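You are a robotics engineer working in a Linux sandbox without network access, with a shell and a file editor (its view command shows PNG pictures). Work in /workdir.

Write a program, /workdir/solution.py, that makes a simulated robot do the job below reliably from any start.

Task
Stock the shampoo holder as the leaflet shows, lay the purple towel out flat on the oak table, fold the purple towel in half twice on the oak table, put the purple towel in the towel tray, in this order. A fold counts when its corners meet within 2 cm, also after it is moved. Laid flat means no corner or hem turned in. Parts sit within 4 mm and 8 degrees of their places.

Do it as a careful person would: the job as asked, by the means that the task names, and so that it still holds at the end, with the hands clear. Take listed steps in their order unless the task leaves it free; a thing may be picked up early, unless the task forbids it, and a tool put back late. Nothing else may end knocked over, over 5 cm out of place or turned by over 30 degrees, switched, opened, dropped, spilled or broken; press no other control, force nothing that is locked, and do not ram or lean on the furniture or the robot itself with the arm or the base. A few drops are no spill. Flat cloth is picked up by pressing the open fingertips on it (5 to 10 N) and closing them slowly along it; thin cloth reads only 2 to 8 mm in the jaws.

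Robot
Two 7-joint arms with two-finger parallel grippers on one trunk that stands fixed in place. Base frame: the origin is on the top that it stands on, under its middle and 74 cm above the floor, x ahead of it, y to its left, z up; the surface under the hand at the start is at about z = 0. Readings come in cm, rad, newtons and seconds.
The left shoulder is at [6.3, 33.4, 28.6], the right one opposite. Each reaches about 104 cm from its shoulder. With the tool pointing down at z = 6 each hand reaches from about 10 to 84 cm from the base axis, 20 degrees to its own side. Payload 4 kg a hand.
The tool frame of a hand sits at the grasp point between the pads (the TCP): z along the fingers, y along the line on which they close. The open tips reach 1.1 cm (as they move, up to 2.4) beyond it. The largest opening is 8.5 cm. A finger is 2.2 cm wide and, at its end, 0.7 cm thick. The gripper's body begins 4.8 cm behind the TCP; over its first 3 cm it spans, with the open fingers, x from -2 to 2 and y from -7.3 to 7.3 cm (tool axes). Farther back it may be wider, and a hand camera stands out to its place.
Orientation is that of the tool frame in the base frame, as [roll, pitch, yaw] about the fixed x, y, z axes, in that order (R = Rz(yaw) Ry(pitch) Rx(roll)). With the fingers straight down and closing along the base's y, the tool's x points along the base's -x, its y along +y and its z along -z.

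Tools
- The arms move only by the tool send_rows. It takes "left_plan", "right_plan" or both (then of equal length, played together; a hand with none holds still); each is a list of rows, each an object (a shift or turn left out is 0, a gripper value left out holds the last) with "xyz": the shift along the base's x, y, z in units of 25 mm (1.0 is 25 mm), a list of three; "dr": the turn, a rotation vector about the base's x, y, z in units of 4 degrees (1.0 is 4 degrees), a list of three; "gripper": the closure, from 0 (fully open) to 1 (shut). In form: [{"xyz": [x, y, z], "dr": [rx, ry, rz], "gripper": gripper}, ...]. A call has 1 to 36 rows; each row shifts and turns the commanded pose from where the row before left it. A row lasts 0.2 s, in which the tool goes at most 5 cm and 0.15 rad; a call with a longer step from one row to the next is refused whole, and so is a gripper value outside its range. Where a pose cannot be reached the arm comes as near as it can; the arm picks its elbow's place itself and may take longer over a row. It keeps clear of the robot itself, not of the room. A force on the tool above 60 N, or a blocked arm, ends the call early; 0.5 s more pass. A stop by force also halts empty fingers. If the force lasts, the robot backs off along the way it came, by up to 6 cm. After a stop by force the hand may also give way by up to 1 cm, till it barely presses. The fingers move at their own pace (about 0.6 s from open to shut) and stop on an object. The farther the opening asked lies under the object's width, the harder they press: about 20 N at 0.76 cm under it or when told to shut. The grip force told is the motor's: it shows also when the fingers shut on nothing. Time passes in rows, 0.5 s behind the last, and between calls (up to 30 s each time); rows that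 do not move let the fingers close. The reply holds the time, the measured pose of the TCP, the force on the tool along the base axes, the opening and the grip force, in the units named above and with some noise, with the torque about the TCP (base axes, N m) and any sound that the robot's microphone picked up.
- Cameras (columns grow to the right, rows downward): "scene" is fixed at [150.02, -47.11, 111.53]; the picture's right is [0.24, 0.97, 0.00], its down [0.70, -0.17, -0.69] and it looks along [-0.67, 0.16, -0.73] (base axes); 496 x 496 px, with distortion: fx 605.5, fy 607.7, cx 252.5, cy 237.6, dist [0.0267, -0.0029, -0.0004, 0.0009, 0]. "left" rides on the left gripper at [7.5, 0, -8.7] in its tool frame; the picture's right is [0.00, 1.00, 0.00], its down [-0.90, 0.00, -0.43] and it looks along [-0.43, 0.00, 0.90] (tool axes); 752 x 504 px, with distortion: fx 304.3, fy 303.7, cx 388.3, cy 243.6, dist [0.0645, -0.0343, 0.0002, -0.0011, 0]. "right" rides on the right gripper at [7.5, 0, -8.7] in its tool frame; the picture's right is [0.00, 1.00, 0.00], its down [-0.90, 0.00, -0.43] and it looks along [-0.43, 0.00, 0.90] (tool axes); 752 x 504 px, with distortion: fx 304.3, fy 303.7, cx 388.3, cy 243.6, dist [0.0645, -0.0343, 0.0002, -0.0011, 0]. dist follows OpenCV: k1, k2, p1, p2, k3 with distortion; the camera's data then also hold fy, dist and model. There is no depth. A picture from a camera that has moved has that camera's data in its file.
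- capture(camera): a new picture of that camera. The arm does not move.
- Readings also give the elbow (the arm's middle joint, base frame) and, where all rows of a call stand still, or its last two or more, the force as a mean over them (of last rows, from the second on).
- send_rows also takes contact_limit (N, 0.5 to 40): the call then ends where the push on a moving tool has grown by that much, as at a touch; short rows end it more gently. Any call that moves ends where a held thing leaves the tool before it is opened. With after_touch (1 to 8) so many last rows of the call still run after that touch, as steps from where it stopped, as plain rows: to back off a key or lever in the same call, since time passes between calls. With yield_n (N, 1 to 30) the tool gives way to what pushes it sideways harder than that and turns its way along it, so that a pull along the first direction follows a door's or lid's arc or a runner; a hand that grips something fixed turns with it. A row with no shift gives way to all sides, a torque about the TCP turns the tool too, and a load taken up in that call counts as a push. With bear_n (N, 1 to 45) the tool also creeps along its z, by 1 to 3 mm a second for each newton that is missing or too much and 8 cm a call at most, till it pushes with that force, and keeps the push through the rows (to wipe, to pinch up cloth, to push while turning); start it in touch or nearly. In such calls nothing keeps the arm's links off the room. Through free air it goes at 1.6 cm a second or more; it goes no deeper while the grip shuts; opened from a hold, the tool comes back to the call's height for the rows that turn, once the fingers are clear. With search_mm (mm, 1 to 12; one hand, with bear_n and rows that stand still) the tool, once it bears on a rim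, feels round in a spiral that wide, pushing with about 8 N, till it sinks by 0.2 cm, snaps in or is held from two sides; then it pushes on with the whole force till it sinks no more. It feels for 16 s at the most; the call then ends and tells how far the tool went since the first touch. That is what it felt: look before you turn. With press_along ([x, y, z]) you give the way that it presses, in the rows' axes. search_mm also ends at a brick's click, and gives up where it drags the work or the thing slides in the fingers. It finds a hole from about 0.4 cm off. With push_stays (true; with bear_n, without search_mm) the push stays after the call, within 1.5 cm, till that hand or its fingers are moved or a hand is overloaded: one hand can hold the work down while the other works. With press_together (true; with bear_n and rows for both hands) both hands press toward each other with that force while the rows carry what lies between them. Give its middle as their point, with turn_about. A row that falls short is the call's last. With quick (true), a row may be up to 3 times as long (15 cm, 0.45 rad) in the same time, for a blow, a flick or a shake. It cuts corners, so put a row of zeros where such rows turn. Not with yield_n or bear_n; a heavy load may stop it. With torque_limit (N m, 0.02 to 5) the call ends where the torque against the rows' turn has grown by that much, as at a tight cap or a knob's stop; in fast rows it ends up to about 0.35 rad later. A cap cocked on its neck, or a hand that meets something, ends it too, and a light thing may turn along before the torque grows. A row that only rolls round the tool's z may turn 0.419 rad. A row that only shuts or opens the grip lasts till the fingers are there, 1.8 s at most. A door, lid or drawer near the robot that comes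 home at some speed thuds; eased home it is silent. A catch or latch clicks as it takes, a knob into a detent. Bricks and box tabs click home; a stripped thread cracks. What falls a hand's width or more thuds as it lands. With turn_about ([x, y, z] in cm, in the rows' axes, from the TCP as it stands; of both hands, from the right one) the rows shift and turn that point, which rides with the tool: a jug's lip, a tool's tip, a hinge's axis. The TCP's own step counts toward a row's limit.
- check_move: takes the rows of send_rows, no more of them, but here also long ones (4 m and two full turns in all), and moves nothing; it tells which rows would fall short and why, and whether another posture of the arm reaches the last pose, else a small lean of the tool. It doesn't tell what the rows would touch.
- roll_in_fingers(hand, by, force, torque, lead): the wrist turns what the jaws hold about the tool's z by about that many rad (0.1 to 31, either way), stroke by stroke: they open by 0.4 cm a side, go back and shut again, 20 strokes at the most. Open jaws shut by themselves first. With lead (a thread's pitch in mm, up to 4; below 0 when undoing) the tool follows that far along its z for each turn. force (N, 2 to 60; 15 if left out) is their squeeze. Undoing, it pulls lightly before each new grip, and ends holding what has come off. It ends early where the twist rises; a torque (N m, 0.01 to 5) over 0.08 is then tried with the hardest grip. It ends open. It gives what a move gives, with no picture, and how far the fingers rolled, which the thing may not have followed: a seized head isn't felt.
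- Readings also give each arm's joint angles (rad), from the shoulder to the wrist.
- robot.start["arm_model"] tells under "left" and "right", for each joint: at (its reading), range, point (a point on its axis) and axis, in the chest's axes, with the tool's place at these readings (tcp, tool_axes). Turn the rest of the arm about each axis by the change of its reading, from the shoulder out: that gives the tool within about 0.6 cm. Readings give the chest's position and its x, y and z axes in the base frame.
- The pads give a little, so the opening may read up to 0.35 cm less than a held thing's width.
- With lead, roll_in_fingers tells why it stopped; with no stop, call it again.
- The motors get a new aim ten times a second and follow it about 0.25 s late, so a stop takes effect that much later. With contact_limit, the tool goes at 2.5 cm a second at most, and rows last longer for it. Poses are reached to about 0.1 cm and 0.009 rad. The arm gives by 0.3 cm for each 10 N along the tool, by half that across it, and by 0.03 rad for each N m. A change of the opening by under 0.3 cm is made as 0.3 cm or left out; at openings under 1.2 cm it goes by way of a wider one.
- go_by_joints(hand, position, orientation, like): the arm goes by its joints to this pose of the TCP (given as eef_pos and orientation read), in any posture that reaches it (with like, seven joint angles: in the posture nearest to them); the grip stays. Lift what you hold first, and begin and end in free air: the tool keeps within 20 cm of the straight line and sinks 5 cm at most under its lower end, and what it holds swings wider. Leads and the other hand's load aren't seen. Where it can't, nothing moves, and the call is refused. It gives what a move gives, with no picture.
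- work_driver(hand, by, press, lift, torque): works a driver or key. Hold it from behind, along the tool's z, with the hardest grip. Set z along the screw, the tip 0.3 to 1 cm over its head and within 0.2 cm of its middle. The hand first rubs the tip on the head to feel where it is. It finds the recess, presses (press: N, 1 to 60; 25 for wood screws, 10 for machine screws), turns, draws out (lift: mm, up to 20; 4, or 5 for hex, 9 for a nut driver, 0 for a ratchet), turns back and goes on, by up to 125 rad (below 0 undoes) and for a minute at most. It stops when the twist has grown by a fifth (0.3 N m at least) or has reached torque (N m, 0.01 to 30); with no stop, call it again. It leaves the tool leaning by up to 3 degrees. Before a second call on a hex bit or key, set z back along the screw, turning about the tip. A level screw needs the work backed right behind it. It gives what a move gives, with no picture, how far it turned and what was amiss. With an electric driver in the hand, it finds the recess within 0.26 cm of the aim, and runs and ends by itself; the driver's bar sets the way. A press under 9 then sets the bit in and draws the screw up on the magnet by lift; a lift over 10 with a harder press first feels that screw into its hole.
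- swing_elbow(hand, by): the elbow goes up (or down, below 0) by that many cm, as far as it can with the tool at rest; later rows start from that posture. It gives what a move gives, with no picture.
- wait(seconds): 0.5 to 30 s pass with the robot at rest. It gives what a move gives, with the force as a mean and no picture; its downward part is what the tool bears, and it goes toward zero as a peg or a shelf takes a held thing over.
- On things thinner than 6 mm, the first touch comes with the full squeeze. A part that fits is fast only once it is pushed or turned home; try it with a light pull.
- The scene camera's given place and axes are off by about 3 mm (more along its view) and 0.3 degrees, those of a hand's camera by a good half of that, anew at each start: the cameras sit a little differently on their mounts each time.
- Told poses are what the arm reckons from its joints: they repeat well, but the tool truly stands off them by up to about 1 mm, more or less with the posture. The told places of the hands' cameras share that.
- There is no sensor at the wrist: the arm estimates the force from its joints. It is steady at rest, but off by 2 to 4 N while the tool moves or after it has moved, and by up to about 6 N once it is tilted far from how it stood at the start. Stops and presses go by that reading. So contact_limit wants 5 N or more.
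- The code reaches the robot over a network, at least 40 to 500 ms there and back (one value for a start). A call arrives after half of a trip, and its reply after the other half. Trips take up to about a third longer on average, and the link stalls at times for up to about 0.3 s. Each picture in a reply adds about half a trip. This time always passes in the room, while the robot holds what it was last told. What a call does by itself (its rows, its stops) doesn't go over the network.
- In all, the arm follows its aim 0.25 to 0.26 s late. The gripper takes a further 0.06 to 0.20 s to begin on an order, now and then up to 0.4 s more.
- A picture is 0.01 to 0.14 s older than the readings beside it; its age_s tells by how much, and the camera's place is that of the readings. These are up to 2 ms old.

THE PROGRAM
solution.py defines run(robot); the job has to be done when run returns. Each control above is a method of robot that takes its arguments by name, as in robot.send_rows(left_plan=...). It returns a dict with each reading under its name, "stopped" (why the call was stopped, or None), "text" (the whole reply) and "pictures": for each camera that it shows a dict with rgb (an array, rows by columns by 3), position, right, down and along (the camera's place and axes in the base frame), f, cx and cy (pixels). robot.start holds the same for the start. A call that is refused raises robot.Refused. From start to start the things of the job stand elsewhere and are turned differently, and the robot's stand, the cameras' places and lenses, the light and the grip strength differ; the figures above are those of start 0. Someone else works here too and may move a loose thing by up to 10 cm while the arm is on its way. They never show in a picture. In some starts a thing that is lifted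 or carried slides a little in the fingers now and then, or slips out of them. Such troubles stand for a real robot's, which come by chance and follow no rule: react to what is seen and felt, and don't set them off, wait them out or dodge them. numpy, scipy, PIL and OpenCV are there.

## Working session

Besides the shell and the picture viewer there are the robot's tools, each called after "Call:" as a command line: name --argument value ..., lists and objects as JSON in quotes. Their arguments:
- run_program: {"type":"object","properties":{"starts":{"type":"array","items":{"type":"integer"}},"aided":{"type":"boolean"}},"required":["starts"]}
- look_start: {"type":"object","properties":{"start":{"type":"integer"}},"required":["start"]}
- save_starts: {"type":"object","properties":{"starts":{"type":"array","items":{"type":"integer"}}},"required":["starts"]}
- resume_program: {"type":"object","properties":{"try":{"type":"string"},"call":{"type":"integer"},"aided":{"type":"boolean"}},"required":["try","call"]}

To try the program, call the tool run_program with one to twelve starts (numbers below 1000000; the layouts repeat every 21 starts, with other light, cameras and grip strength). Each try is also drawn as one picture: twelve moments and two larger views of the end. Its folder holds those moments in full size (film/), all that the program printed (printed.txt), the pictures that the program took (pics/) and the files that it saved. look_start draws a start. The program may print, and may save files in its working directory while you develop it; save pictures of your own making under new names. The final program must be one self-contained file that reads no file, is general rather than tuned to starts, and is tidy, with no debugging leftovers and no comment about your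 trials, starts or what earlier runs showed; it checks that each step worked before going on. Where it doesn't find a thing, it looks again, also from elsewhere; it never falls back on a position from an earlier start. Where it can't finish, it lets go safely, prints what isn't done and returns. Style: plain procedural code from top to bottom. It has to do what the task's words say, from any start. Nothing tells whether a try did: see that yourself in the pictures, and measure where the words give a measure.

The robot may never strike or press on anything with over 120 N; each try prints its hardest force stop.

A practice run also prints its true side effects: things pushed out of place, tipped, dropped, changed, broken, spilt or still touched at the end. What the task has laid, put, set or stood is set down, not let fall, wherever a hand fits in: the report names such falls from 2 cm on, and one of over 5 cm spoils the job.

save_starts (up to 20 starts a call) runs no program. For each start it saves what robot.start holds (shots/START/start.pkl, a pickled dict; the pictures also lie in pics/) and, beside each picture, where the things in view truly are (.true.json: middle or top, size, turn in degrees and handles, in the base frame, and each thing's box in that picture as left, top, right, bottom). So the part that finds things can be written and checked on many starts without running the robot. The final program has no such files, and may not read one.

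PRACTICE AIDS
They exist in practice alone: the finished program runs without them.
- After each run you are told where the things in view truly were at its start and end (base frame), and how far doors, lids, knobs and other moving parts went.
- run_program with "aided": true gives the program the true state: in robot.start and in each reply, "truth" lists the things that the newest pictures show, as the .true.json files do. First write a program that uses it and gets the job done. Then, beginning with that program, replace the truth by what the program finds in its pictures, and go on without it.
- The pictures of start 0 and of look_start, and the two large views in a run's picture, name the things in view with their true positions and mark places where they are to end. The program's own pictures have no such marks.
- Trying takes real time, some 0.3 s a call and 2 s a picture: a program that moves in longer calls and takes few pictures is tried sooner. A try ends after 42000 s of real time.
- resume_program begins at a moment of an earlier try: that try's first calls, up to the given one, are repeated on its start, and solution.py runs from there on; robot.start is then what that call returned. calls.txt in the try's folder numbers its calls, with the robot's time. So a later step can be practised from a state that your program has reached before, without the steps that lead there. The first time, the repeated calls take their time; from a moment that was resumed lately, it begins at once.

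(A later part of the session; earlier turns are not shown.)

```bash
cd /workdir && ls && wc -l src/*.py && cat src/d_towel.py
```

```text
__pycache__
build.sh
colstat.py
dev.py
exp
lg.sh
lib0.py
maps.py
mont.py
pics
res.py
runs
shots
solution.py
src
start0
sv.py
t_col.py
t_core.py
t_dim.py
t_dim2.py
t_dim3.py
t_elb.py
t_f.py
t_f2.py
t_hand.py
t_hold.py
t_hold2.py
t_hold3.py
t_leaf.py
t_nad.py
t_or.py
t_see.py
t_see2.py
t_slide.py
t_sp.py
t_sv.py
t_sv2.py
t_tw.py
t_tw2.py
t_tw3.py
t_v.py
tab.py
tw.py
v
  354 src/a_core.py
  367 src/b_see.py
  351 src/c_stock.py
  551 src/d_towel.py
   51 src/z_dev.py
 1674 total


# ---------------------------------------------------------------- seeing the towel

TOWEL = np.array([43.5, 26.0])
STEP = 0.2


def footprint(views, around, height):
    """The outline of the largest purple patch, anticlockwise in even steps, and its points at which no view sees on."""
    fine = 0.15
    cells = around[:2] + np.stack(np.meshgrid(*[np.arange(-48, 48, fine)] * 2), -1)
    purple, known = np.zeros((2, *cells.shape[:2]))
    for view in views[::-1]:
        values, seen = sample(view, 'purple', at_height(cells, height))
        purple, known = np.where(seen > 0, values, purple), np.maximum(known, seen)
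    mask = cv2.morphologyEx((purple > 0.5).astype(np.uint8), cv2.MORPH_OPEN, np.ones((3, 3)))
    mask = cv2.morphologyEx(mask, cv2.MORPH_CLOSE, cv2.getStructuringElement(cv2.MORPH_ELLIPSE, (9, 9)))
    contours = cv2.findContours(mask, cv2.RETR_EXTERNAL, cv2.CHAIN_APPROX_NONE)[0]
    if max(map(cv2.contourArea, contours), default=0) * fine ** 2 < 15:
        return None, None
    columns, rows = max(contours, key=cv2.contourArea)[::-1, 0].T
    hidden = ndimage.minimum_filter(known, 7, mode='constant')[rows, columns] == 0
    points = ndimage.gaussian_filter1d(cells[rows, columns], 1.5, axis=0, mode='wrap')
    points = np.vstack([points, points[:1]])
    run = np.r_[0, np.cumsum(length(np.diff(points, axis=0)))]
    outline = np.stack([np.interp(np.arange(0, run[-1], STEP), run, axis) for axis in points.T], -1)
    return outline, cells[rows, columns][hidden]


def box_of(outline):
    """The place, with x along the long side, and the size of the smallest rectangle round an outline."""
    centre, size, angle = cv2.minAreaRect(outline.astype(np.float32))
    return np.r_[centre, np.radians(angle) + (size[0] < size[1]) * np.pi / 2], np.sort(size)[::-1]


def area(outline):
    return cv2.contourArea(outline.astype(np.float32))


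def note_towel(place, size):
    world['towel'] = np.array(place, float)
    blocks['towel'] = [(*place, *np.maximum(size / 2 - 2, 0), 2.0, 3.0)]


def spot_towel(views):
    """Notes roughly where the towel lies, from views of the whole table."""
    patches, count = ndimage.label((from_above(views, 'purple', 1.5)[0] > 0.7) & (within(world['table'], TABLE) > 0))
    if count == 0:
        raise Trouble('the towel was not found')
    note_towel(*box_of(GRID[patches == 1 + np.argmax(np.bincount(patches.ravel())[1:])]))


def observe_towel(height=0.4):
    """Looks at the towel from above till its whole outline is seen, and returns that."""
    views, target, spread = [], world['towel'], np.array([-0.15, 0, 0.15])
    hand = min(HANDS, key=lambda hand: length(target[:2] - SHOULDER[hand][:2]) - 8 * (('mount', hand) in state))
    park(other(hand))
    for _ in range(7):
        headings = (world['towel'][2] + np.array([[1], [-1]]) * np.pi / 2 + spread).ravel()
        view = look_down(hand, target, 43, headings=headings, tilts=(-0.17, -0.3, 0.0))
        views.append(without(view, ['leaflet'] + list(PARTS)))
        outline, hidden = footprint(views, world['towel'], height)
        if outline is None:
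            spot_towel(tour())
            views, target = [], world['towel']
            hand = min(HANDS, key=lambda hand: length(target[:2] - SHOULDER[hand][:2]))
        elif len(hidden) > 3 and len(views) < 4:
            target, spread = hidden[random.integers(len(hidden))], np.arange(-1.2, 1.3, 0.4)
        else:
            note_towel(*box_of(outline))
            log('towel', r1(world['towel'], 2), r1(box_of(outline)[1], 2), 'area', r1(area(outline) / TOWEL.prod(), 3), len(views), tt())
            return outline
    raise Trouble('the towel was not found')


def find_tips(outline):
    """The outline's convex tips, each as (likeness to a true corner, index, point, directions of its two edges)."""
    index, legs = np.arange(len(outline)), []
    for steps in (np.arange(3, 21), -np.arange(3, 21)):
        points = outline[(index[:, None] + steps) % len(outline)]
        middle = points.mean(1)
        along = unit(points[:, 9:].mean(1) - points[:, :9].mean(1))
        legs.append((middle, along, ((points - middle[:, None]) * normal(along)[:, None]).sum(-1).std(1)))
    (first, ahead, rough), (second, behind, uneven) = legs
    angles = bearing(behind) - bearing(ahead)
    angles %= 2 * np.pi
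    crossing = first + ahead * (((second - first) * normal(behind)).sum(-1) / np.minimum(-np.sin(angles), -0.2))[:, None]
    blunt = length(crossing - outline)
    flaws = ((angles - np.pi / 2) / 0.35) ** 2 + (rough ** 2 + uneven ** 2) / 0.15 ** 2 + (blunt / 0.7) ** 2
    flaws[angles > 2.6] = np.inf
    best = index[(flaws == ndimage.minimum_filter1d(flaws, 31, mode='wrap')) & np.isfinite(flaws)]
    return [(1 / (1 + flaws[i] / 2), i, crossing[i] if blunt[i] < 0.8 else outline[i], (ahead[i], behind[i])) for i in best]


def flat_corners(outline):
    """The four corners, anticlockwise and beginning with a long edge, if the towel lies flat; else None."""
    tips = sorted(find_tips(outline), key=lambda tip: -tip[0])[:4]
    if len(tips) < 4 or tips[-1][0] < 0.5 or area(outline) < 0.96 * TOWEL.prod():
        return None
    corners = np.array([tip[2] for tip in sorted(tips, key=lambda tip: tip[1])])
    corners = np.roll(corners, int(length(corners[1] - corners[0]) < length(corners[2] - corners[1])), 0)
    sides = length(np.roll(corners, -1, 0) - corners).reshape(2, 2)
    skew = length(corners[2] - corners[0]) - length(corners[3] - corners[1])
    log('flat?', r1(sides, 2), r1(skew, 2), r1([tip[0] for tip in tips], 2))
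    return corners if (abs(sides - TOWEL) < (1.5, 1.0)).all() and abs(skew) < 2.0 else None


def rim_point(outline, origin, way):
    """Where a line from inside leaves the outline."""
    offsets = outline - origin
    near = (abs(offsets @ normal(way)) < 1.0) & (offsets @ way > 0)
    return origin + way * (np.median(offsets[near] @ way) if near.any() else 0.0)


# ---------------------------------------------------------------- handling cloth

# Ways to take an edge: the opening, how far outside the edge the outer finger comes down, the height that it
# aims for, the roll that keeps it low at the start and at the end, and the least reading of a good grip.
NIP = dict(width=4.0, outside=0.5, depth=-0.1, rolls=(0.04, 0.08), least=0.1)
WIDE_NIP = dict(width=5.0, outside=0.9, depth=-0.3, rolls=(0.12, 0.22), least=0.35)
CLAMP = dict(width=7.5, outside=1.0, depth=-0.35, rolls=(0.12, 0.25), least=0.9)
INSET = 1.8
LEANS = np.array([(tilt, roll) for tilt in np.arange(-5, 6) * 0.2 for roll in np.arange(-4, 5) * 0.2])
LEANED = np.array([tool(0.0, *lean) for lean in LEANS])


def at_tip(tips, rotations, width=0.8):
    """Where the TCP is when the lowest part of the fingertips is at these points."""
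    across = rotations[..., 0]
    rise = at_height(across * np.clip(across[..., 2:] / 0.4, -1, 1), abs(across[..., 2]))
    return tips + 1.1 * rise - fingertip(width) * rotations[..., 2]


def room(hand, path, width):
    return np.minimum(slack(hand, *path), clearance(hand, path, width, ignore=['towel'], alone=True))


def tightness(gap):
    """What it costs to have little room; it rises steeply where there is none."""
    return 0.5 * np.maximum(3 - gap, 0) + 10 * np.maximum(0.5 - gap, 0)


def held_point(edge, inward, style):
    """Where the shut fingertips are after taking an edge."""
    in_tray = within(world['tray'], TRAY, edge) > 0
    return at_height(edge + (style['width'] - style['outside'] - 0.3) * inward, 0.4 + 0.5 * in_tray)


def lean_along(hand, grip, tips, headings):
    """Poses that take the fingertips from a grip through points, leaning as little as reach and room allow; their cost."""
    edge, inward, heading, style = grip
    rotations = turned(np.r_[heading, headings][:, None] * UP)[:, None] @ LEANED
    tips = np.vstack([held_point(edge, inward, style), tips])
    positions = at_tip(tips[:, None], rotations)
    costs = tightness(room(hand, (positions, rotations), 4.0)) + length(LEANS)
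    opened = at_tip(tips[0] - at_height(inward, 0.0) * (style['width'] / 2 - 0.3), rotations[0], style['width'])
    roll = style['rolls'][1] * np.sign(inward @ normal(direction(heading)))
    costs[0] += tightness(room(hand, (opened, rotations[0]), style['width'])) + 8 * LEANS[:, 0] ** 2
    costs[0] += 1000 * (abs(LEANS[:, 1] - roll) > 0.1)
    costs[-1] += 4 * LEANS[:, 0] ** 2 + 16 * LEANS[:, 1] ** 2
    changes = length(LEANS[:, None] - LEANS)
    total, origins = costs[0], []
    for cost, distance in zip(costs[1:], length(np.diff(tips, axis=0))):
        options = total[:, None] + 30 * changes ** 2 / (distance + 1)
        origins.append(options.argmin(0))
        total = options.min(0) + cost
    chosen = [total.argmin()]
    for origin in origins[::-1]:
        chosen.insert(0, origin[chosen[0]])
    return [(positions[k, s], rotations[k, s]) for k, s in enumerate(chosen)], total.min()


def plan_hands(options):
    """The cheapest of the options for each hand, as (cost, grips, routes); the cost is infinite if it does not work.

    An option is (grip, fingertip points, headings, own cost), and a grip is (edge point, inward way, heading, style)."""
    choices = [[(hand, grip, *lean_along(hand, grip, tips, headings), extra) for grip, tips, headings, extra in own]
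               for hand, own in options.items()]
    combinations = sorted(itertools.product(*choices), key=lambda picks: sum(pick[3] + pick[4] for pick in picks))
    for picks in combinations[:4]:
        routes = {hand: poses for hand, _, poses, _, _ in picks}
        paths = through(routes, 2.5)
        gaps = [room(hand, paths[hand], 1.0).min() for hand in paths]
        gaps += [room(hand, routes[hand][0], grip[3]['width']) for hand, grip, *_ in picks]
        if len(paths) == 2:
            gaps.append(arms_apart(*[spheres(hand, *paths[hand], 3.0) for hand in paths]).min() - 3)
        if min(gaps) > -0.3:
            return sum(pick[3] + pick[4] for pick in picks), {pick[0]: pick[1] for pick in picks}, routes
    return np.inf, None, None


def cheapest(plans):
    return min(plans, key=lambda plan: plan[0], default=(np.inf, None, None))


def pinch(hand, grip, rotation):
    """Takes an edge: one fingertip presses on the cloth and stays, the other slides in along the table."""
    edge, inward, heading, style = grip
    width, (first_roll, last_roll) = style['width'], style['rolls']
    floor = held_point(edge, inward, style)[2] - 0.4
    upright_jaws = tool(heading, np.arctan2(-rotation[2, 0], -rotation[2, 2]))

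    def fingers(gap, height):
        roll, gap = last_roll + (first_roll - last_roll) * gap / width, max(gap, 0.6)
        rotation = turned(-roll * at_height(normal(inward), 0.0)) @ upright_jaws
        middle = edge + inward * (width * np.cos(first_roll) - style['outside'] - gap / 2 * np.cos(roll))
        return at_tip(at_height(middle, floor + height + (gap / 2 + 0.7) * np.sin(roll)), rotation, gap), rotation

    travel(hand, fingers(width, 7.0), width)
    steps = np.arange(-2.0, 2.0, 0.05)
    purple, seen = sample(look(hand), 'purple', at_height(edge + steps[:, None] * inward, floor + 0.4))
    shift = steps[np.argmax(np.cumsum((0.5 - purple) * seen))]
    log('pinch', hand, r1(edge), r1(inward, 2), 'tilt', r1(np.arcsin(rotation[2, 0]), 2), 'shift', r1(shift, 2), r1(seen.mean(), 2))
    if seen.all():
        if abs(shift) > 1.8:
            raise Trouble('the towel is not where it was')
        edge = edge + shift * inward
    depth = style['depth']
    move({hand: [fingers(width, 5.0)]})
    if not move({hand: [fingers(width, depth + 1.4)]}, 0.5, contact_limit=12):
        depth += max(pose(hand)[0][2] - fingers(width, depth)[0][2] - 0.3, 0)
    gaps = np.r_[[width] * 4, np.linspace(width, 0, int(width / 1.3) + 2)[1:], 0, 0, 0]
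    heights = depth + np.r_[0.7, 0.3, np.zeros(len(gaps) - 3), 0.8]
    done = play({hand: [np.array(part) for part in zip(*map(fingers, gaps, heights))]}, gaps)
    log('   shut', done, r1(depth, 2), opening(hand), r1(force(hand)))
    if not done or opening(hand) < style['least']:
        raise Trouble('the towel is not in the fingers')


def take_towel(grips, routes):
    for hand in HANDS:
        if hand not in grips:
            park(hand)
    for hand in sorted(grips, key=lambda hand: -pose(hand)[0][2]):
        pinch(hand, grips[hand], routes[hand][0][1])


def carry_towel(routes, step=2.0):
    if not move(routes, step) or min(opening(hand) for hand in routes) < 0.1:
        raise Trouble('the towel slipped')


def release_towel(hands, width):
    log('   laid', [opening(hand) for hand in hands], tt())
    set_opening(hands, width)
    move({hand: [(pose(hand)[0] + 9 * UP, pose(hand)[1])] for hand in hands})


def set_towel_down():
    """After a mishap: lowers whatever the hands may still hold till it touches, and lets go."""
    hands = [hand for hand in HANDS if opening(hand) < 2.2]
    holding = [hand for hand in hands if opening(hand) > 0.1]
    for hand in hands:
        if hand not in holding:
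            set_opening([hand], 3.0)
    for hand in holding:
        position, rotation = pose(hand)
        spots = position[:2] + np.linspace(0, 1, 6)[:, None] * (world['spread'][:2] - position[:2])
        lows = [leaned(hand, at_height(spot, 7.0), tool(heading_of(rotation))) for spot in spots]
        low = max(lows, key=lambda low: min(room(hand, low, 5.0), clearance(hand, low, 5.0, ignore=['towel']), 3.0))
        if position[2] > 8:
            travel(hand, low, ignore=['towel'], step=2.0)
        world['towel'][:2] = pose(hand)[0][:2]
        release_towel([hand], 5.0)


# ---------------------------------------------------------------- laying the towel out

def hands_for(first, second):
    """Which hand takes which of two points, so that the arms do not cross."""
    middle = (first + second) / 2
    return HANDS if (first - second) @ normal(unit(middle)) > 0 else HANDS[::-1]


def choose_spread():
    """A place for the flat towel that is clear of everything, with both long edges within reach of both hands."""
    rim = polygon_outline(at_height(rectangle(TOWEL), 0.0), 3.0)(None)[0]
    rim = np.vstack([rim, at_height(rectangle(TOWEL), 0.0), 0.5 * rim])
    boxes = stand_boxes() + [box for name in blocks if name != 'towel' for box in blocks[name]]
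    tilts = np.arange(-4, 5) * 0.2
    jaws = np.array([tool(flip, tilt) for flip in (0, np.pi) for tilt in tilts])

    def cost(place):
        points = placed(place, rim)
        margin = min(box_distance(points, boxes).min(), within(world['table'], TABLE, points).min() + 1)
        if margin < 0:
            return 1000 - margin
        corners = placed(place, rectangle(TOWEL - (2 * INSET, 4.0)))
        rotations = turned(place[2] * UP) @ jaws
        edges = []
        for ends in (corners[:2], corners[2:]):
            total, arms = 0.0, []
            for hand, end in zip(hands_for(*ends), ends):
                positions = at_tip(at_height(end, 0.4), rotations)
                costs = tightness(room(hand, (positions, rotations), 5.0) - 1) + 8 * np.tile(tilts, 2) ** 2
                total += costs.min()
                arms.append(spheres(hand, positions[costs.argmin()], rotations[costs.argmin()], 5.0))
            edges.append(total + tightness(arms_apart(*arms) - 6))
        return 2 * tightness(margin - 1.5) + min(edges) + 0.5 * max(edges)

    table = world['table']
    places = [np.r_[placed(table, random.uniform(-0.5, 0.5, 2) * (np.array(TABLE) - TOWEL[1])), random.uniform(0, np.pi)]
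              for _ in range(1500)]
    ranked = sorted((cost(place), *place) for place in places)
    for scatter in (4.0, 2.5, 1.5, 1.0):
        places = np.repeat(np.array(ranked[:12])[:, 1:], 10, 0) + random.normal(0, scatter, (120, 3)) * (1, 1, 0.04)
        ranked = sorted(ranked[:12] + [(cost(place), *place) for place in places])
    log('spread', r1(ranked[0], 2))
    world['spread'] = np.array(ranked[0][1:])


def corner_grips(tip, toward, style):
    """The two ways round in which a hand can take a corner by the edge that runs most nearly toward a point."""
    _, _, point, legs = tip
    along, beside = sorted(legs, key=lambda leg: -leg @ (toward - point))
    inward = normal(along) * np.sign(normal(along) @ beside)
    sharp = max(along @ beside, 0) / max(inward @ beside, 0.5)
    edge = point + along * (INSET + sharp * (style['width'] - style['outside']) / 2)
    return [(edge, inward, bearing(along) + flip, style) for flip in (0, np.pi)]


def plan_lay(first, second, way):
    """Takes two corners and lays the towel down on its place, moving one way across it."""
    centre, pair = world['spread'][:2], np.array([first[2], second[2]])
    across = way * normal(direction(world['spread'][2]))
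    ends = placed(world['spread'], [(TOWEL[0] / 2 - INSET, 0), (INSET - TOWEL[0] / 2, 0)])
    hands = hands_for(*pair)
    ends = ends if hands_for(*ends) == hands else ends[::-1]
    span = min(length(pair[0] - pair[1]) - 2 * INSET, TOWEL[0] - 2 * INSET - 3)
    swing = wrap(bearing(ends[0] - ends[1]) - bearing(pair[0] - pair[1]))
    options = {}
    for hand, tip, partner, end, side in zip(hands, (first, second), pair[::-1], ends, (1, -1)):
        options[hand] = []
        for grip in corner_grips(tip, partner, NIP):
            heading = grip[2] + swing
            heading += wrap(2 * (world['spread'][2] - heading)) / 2
            start, line = centre - 15.5 * across, bearing(pair[0] - pair[1])
            tips = [at_height(held_point(*grip[:2], NIP), 8.0)]
            tips += [at_height(pair.mean(0) + share * (start - pair.mean(0)) + side * span / 2 * direction(line + share * swing), z)
                     for share, z in ((0.15, 24), (0.6, 29), (1.0, 29))]
            tips += [at_height(end + shift * across, z) for shift, z in ((-15.5, 29), (-12.3, 22.3), (-2.3, 12.6), (7.2, 3.6), (10.4, 0.9))]
            headings = grip[2] + (heading - grip[2]) * np.r_[0, 0.15, 0.6, np.ones(6)]
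            options[hand].append((grip, tips, headings, 0.0))
    return plan_hands(options)


def lay_by_two(grips, routes):
    """Hangs the towel by two corners, pulls the edge between them taut and lays it down."""
    take_towel(grips, routes)
    carry_towel({hand: poses[1:5] for hand, poses in routes.items()}, 2.5)
    outward = {hand: unit(at_height(routes[hand][5][0] - routes[other(hand)][5][0], 0.0)) for hand in HANDS}
    log('   hang', [r1(force(hand)) for hand in HANDS], tt())
    free = move({hand: [(routes[hand][5][0] + 0.8 * outward[hand], routes[hand][5][1])] for hand in HANDS}, 0.3, contact_limit=6)
    log('   taut', free, r1(length(pose('left')[0] - pose('right')[0])), [r1(force(hand)) for hand in HANDS], tt())
    lack = {hand: ((routes[hand][5][0] - pose(hand)[0]) @ outward[hand] + 0.4) * outward[hand] for hand in HANDS}
    carry_towel({hand: [(position - lack[hand], rotation) for position, rotation in routes[hand][5:]] for hand in HANDS})
    state['lays'].append(np.array([pose(hand)[0][:2] for hand in HANDS]))
    release_towel(HANDS, 5.5)
    note_towel(world['spread'], TOWEL)


def plan_drag(tip, outline, hand, way):
    """Lifts the towel by one tip till it hangs free, and trails it out along its place."""
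    along, middle = way * direction(world['spread'][2]), outline.mean(0)
    tips = [at_height(tip[2], 9.0), at_height((tip[2] + middle) / 2, 28.0), at_height(middle, 49.0)]
    tips += [at_height(world['spread'][:2] + shift * along, z) for shift, z in ((-21, 49), (-14, 37), (11, 10), (22, 1.1))]
    options = []
    for grip in [grip for leg in tip[3] for grip in corner_grips(tip, tip[2] + leg, NIP)]:
        heading = grip[2] + bearing(along) - bearing(-tip[3][0] - tip[3][1])
        options.append((grip, tips, [grip[2]] * 3 + [heading] * 4, 0.0))
    return plan_hands({hand: options})


def lay_by_one(grips, routes):
    take_towel(grips, routes)
    carry_towel({hand: poses[1:] for hand, poses in routes.items()}, 2.5)
    release_towel(list(grips), 5.5)
    note_towel(world['spread'], TOWEL)
    state['lays'] = []


def pair_worth(first, second, outline):
    """How much it promises to hang the towel by two tips: most for the ends of a long edge, then for any far apart."""
    gap, steps = length(first[2] - second[2]), abs(first[1] - second[1])
    straight = min(steps, len(outline) - steps) * STEP < 1.08 * gap
    if gap < TOWEL[1] + 4:
        return 0.0
    corners = first[0] * second[0] * (0.3 if gap > TOWEL[0] + 1.5 else 1.3 if straight and gap > TOWEL[0] - 8 else 1.0)
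    return corners + 0.15 * gap / TOWEL[0]


def open_further(outline, doubt):
    """One step toward a flat towel: by a long edge if one shows, else by the best tip. Doubt adds chance."""
    tips = find_tips(outline)
    log('tips', [(r1(tip[0], 2), r1(tip[2])) for tip in tips])
    share = area(outline) / TOWEL.prod()
    pairs = []
    for pair in itertools.combinations(tips, 2) if share > (0.4 if len(state['lays']) < 3 else 0.8) else ():
        again = share < 0.8 and any(all(length(held - tip[2]).min() < 7 for tip in pair) for held in state['lays'])
        pairs.append((pair_worth(*pair, outline) * random.lognormal(0, doubt) * (0.4 if again else 1.0), pair))
    pairs = sorted((pair for pair in pairs if pair[0] > 0.1), key=lambda pair: -pair[0])[:4]
    plan = cheapest((cost - 25 * worth, grips, routes) for worth, pair in pairs
                    for cost, grips, routes in (plan_lay(*pair, way) for way in (1, -1)))
    log('pairs', [(r1(worth, 2), r1(pair[0][2]), r1(pair[1][2])) for worth, pair in pairs], r1(plan[0]))
    if plan[1] and random.random() > doubt / 2:
        return lay_by_two(*plan[1:])
    tips = sorted(((tip[0] * random.lognormal(0, doubt), tip) for tip in tips), key=lambda tip: -tip[0])
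    for some in (tips[:2], tips[2:]):
        plan = cheapest((cost - 40 * worth, grips, routes) for worth, tip in some for hand in HANDS
                        for cost, grips, routes in (plan_drag(tip, outline, hand, way) for way in (1, -1)))
        log('drag', r1(plan[0]))
        if plan[1]:
            return lay_by_one(*plan[1:])
    raise Trouble('no part of the towel is within reach')


# ---------------------------------------------------------------- folding it and putting it away

def fold_options(edge, inward, goal, style, apex, rise):
    """The two ways round in which a hand can take an edge and bring it over to a point in an arc."""
    start, angles = held_point(edge, inward, style), np.linspace(0, np.pi, 9)[1:]
    shares = (1 - np.cos(angles)) / 4 + angles / (2 * np.pi)
    tips = start + shares[:, None] * (at_height(goal, rise) - start) + apex * np.sin(angles)[:, None] * UP
    return [((edge, inward, heading, style), tips, [heading] * len(tips), 0.0)
            for heading in bearing(inward) + np.array([1, -1]) * np.pi / 2]


def plan_first_fold(corners):
    """Brings one long edge over onto the other, with a hand at each end."""
    plans = []
    for first, second, third, fourth in (corners, np.roll(corners, 2, 0)):
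        along, onto = unit(second - first), unit(third - fourth)
        ends = ((first + INSET * along, fourth + INSET * onto), (second - INSET * along, third - INSET * onto))
        plans.append(plan_hands({hand: fold_options(edge, normal(along), goal - 2.5 * normal(onto), NIP, 9.0, 1.15)
                                 for hand, (edge, goal) in zip(hands_for(first, second), ends)}))
    return cheapest(plans)


def plan_second_fold(outline):
    """Brings one end over onto the other, such that the result can be carried to the tray."""
    place, _ = box_of(outline)
    plans = []
    for inward in (direction(place[2]), -direction(place[2])):
        edge, goal = rim_point(outline, place[:2], -inward), rim_point(outline, place[:2], inward)
        after = min(plan_carry(goal, -inward)[0], 200)
        for hand in HANDS:
            cost, grips, routes = plan_hands({hand: fold_options(edge, inward, goal - 3.6 * inward, WIDE_NIP, 15.0, 2.25)})
            plans.append((cost + after, grips, routes))
    return cheapest(plans)


def plan_carry(edge, inward):
    """Takes the folded towel by its open end, and lays it along the tray."""
    start, plans = held_point(edge, inward, CLAMP), []
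    for hand in HANDS:
        options = []
        for along in (direction(world['tray'][2] + np.pi / 2), direction(world['tray'][2] - np.pi / 2)):
            tips = [at_height(start[:2] + shift * inward, z) for shift, z in ((2, 5.5), (9, 16.5), (14, 22.5))]
            tips += [at_height(world['tray'][:2] + shift * along, z) for shift, z in ((-12.5, 22.5), (-11, 16), (0, 7.7), (5, 2.5))]
            for flip in (np.pi / 2, -np.pi / 2):
                heading = bearing(inward) + flip
                options.append(((edge, inward, heading, CLAMP), tips, [heading] * 3 + [bearing(-along) + flip] * 4, 0.0))
        plans.append(plan_hands({hand: options}))
    return cheapest(plans)


def perform(plan, width):
    _, grips, routes = plan
    log('plan', r1(plan[0]), list(grips or ()))
    if grips is None:
        raise Trouble('the towel cannot be reached where it lies')
    take_towel(grips, routes)
    carry_towel({hand: poses[1:3] for hand, poses in routes.items()})
    for hand, (edge, inward, _, _) in grips.items():
        strip = edge + np.array([(across * inward + along * normal(inward)) for across in (0.7, 1.2, 1.7) for along in (-1, 0, 1)])
        purple, seen = sample(look(hand), 'purple', at_height(strip, 0.4))
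        log('   left behind', r1((purple * seen).mean(), 2), r1(seen.mean(), 2), opening(hand), tt())
        if (purple * seen).mean() > 0.5:
            carry_towel({hand: [poses[1], (poses[0][0] + 0.8 * UP, poses[0][1])] for hand, poses in routes.items()})
            release_towel(list(grips), width)
            raise Trouble('a layer was left behind')
    carry_towel({hand: poses[3:] for hand, poses in routes.items()})
    release_towel(list(grips), width)


def folded_size(outline):
    """The length along two lines near the sides, and the width along two lines near the ends."""
    place, size = box_of(outline)
    sizes = []
    for way, offset in ((direction(place[2]), size[1] / 2 - 2.5), (normal(direction(place[2])), size[0] / 2 - 2.5)):
        origins = [place[:2] + side * offset * normal(way) for side in (1, -1)]
        sizes.append([length(rim_point(outline, origin, way) - rim_point(outline, origin, -way)) for origin in origins])
    return np.array(sizes)


def stage_of(outline, before):
    """-1 for a rumpled towel, 0 for a flat one, then the number of its folds, and 3 once it is in the tray."""
    sizes = folded_size(outline)
    log('sizes', r1(sizes, 2), r1(area(outline) / box_of(outline)[1].prod(), 3), 'tray', r1(within(world['tray'], TRAY, outline).min(), 2))
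    if before >= 1 and (abs(sizes - ((21.75,), (13.0,))) < 2.5).all():
        return 3 if before >= 2 and within(world['tray'], TRAY, outline).min() > 0 else 2
    if before >= 0 and (abs(sizes - ((43.5,), (13.0,))) < 2.5).all():
        return 1
    return -1 if flat_corners(outline) is None else 0


def locate_tray():
    hand = min(HANDS, key=lambda hand: abs(length(world['tray'][:2] - SHOULDER[hand][:2]) - 45))
    park(other(hand))
    view = look_down(hand, world['tray'], 43, headings=world['tray'][2] + np.array([0, 0.2, -0.2, 3.14, 3.34, 2.94]), tilts=(-0.17, -0.3, 0.0))
    place, quality = fit_place([view], 'thing', world['tray'], at_height(rectangle(TRAY), 2.2), 3.0, 0.6)
    log('tray', r1(world['tray'], 2), r1(place, 2), r1(quality, 2), tr('towel tray'))
    if quality > 0.5:
        note('tray', place)


def put_towel_away():
    """Lays the towel flat, folds it twice and puts it in the tray, going by what each look shows."""
    choose_spread()
    stage, rounds, state['lays'] = -1, 0, []
    for _ in range(13):
        try:
            outline = observe_towel(0.4 + 0.5 * min(max(stage + 1, 0), 2) + 0.5 * (stage > 1))
            stage = stage_of(outline, stage)
            log('STAGE', stage)
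            if stage == 3:
                return
            if stage >= 0:
                state['lays'] = [world['towel'][None, :2]] * 3
            if stage == 2:
                locate_tray()
                way = unit(state['open end'] - world['towel'][:2])
                way = direction(world['towel'][2]) * np.sign(direction(world['towel'][2]) @ way)
                perform(plan_carry(rim_point(outline, world['towel'][:2], way), -way), 6.0)
                note_towel(world['tray'] + (0, 0, np.pi / 2), TOWEL / 2)
            elif stage == 1:
                plan = plan_second_fold(outline)
                perform(plan, 6.0)
                edge, inward = next(iter(plan[1].values()))[:2]
                state['open end'] = edge + TOWEL[0] * inward
                note_towel((*(edge + 0.75 * TOWEL[0] * inward), world['towel'][2]), TOWEL / 2)
            elif stage == 0:
                perform(plan_first_fold(flat_corners(outline)), 5.5)
            else:
                open_further(outline, min(0.12 * max(rounds - 2, 0), 0.7))
                rounds += 1
        except Trouble as trouble:
            log('TROUBLE', trouble)
            set_towel_down()
    raise Trouble('the towel would not go as planned')
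```

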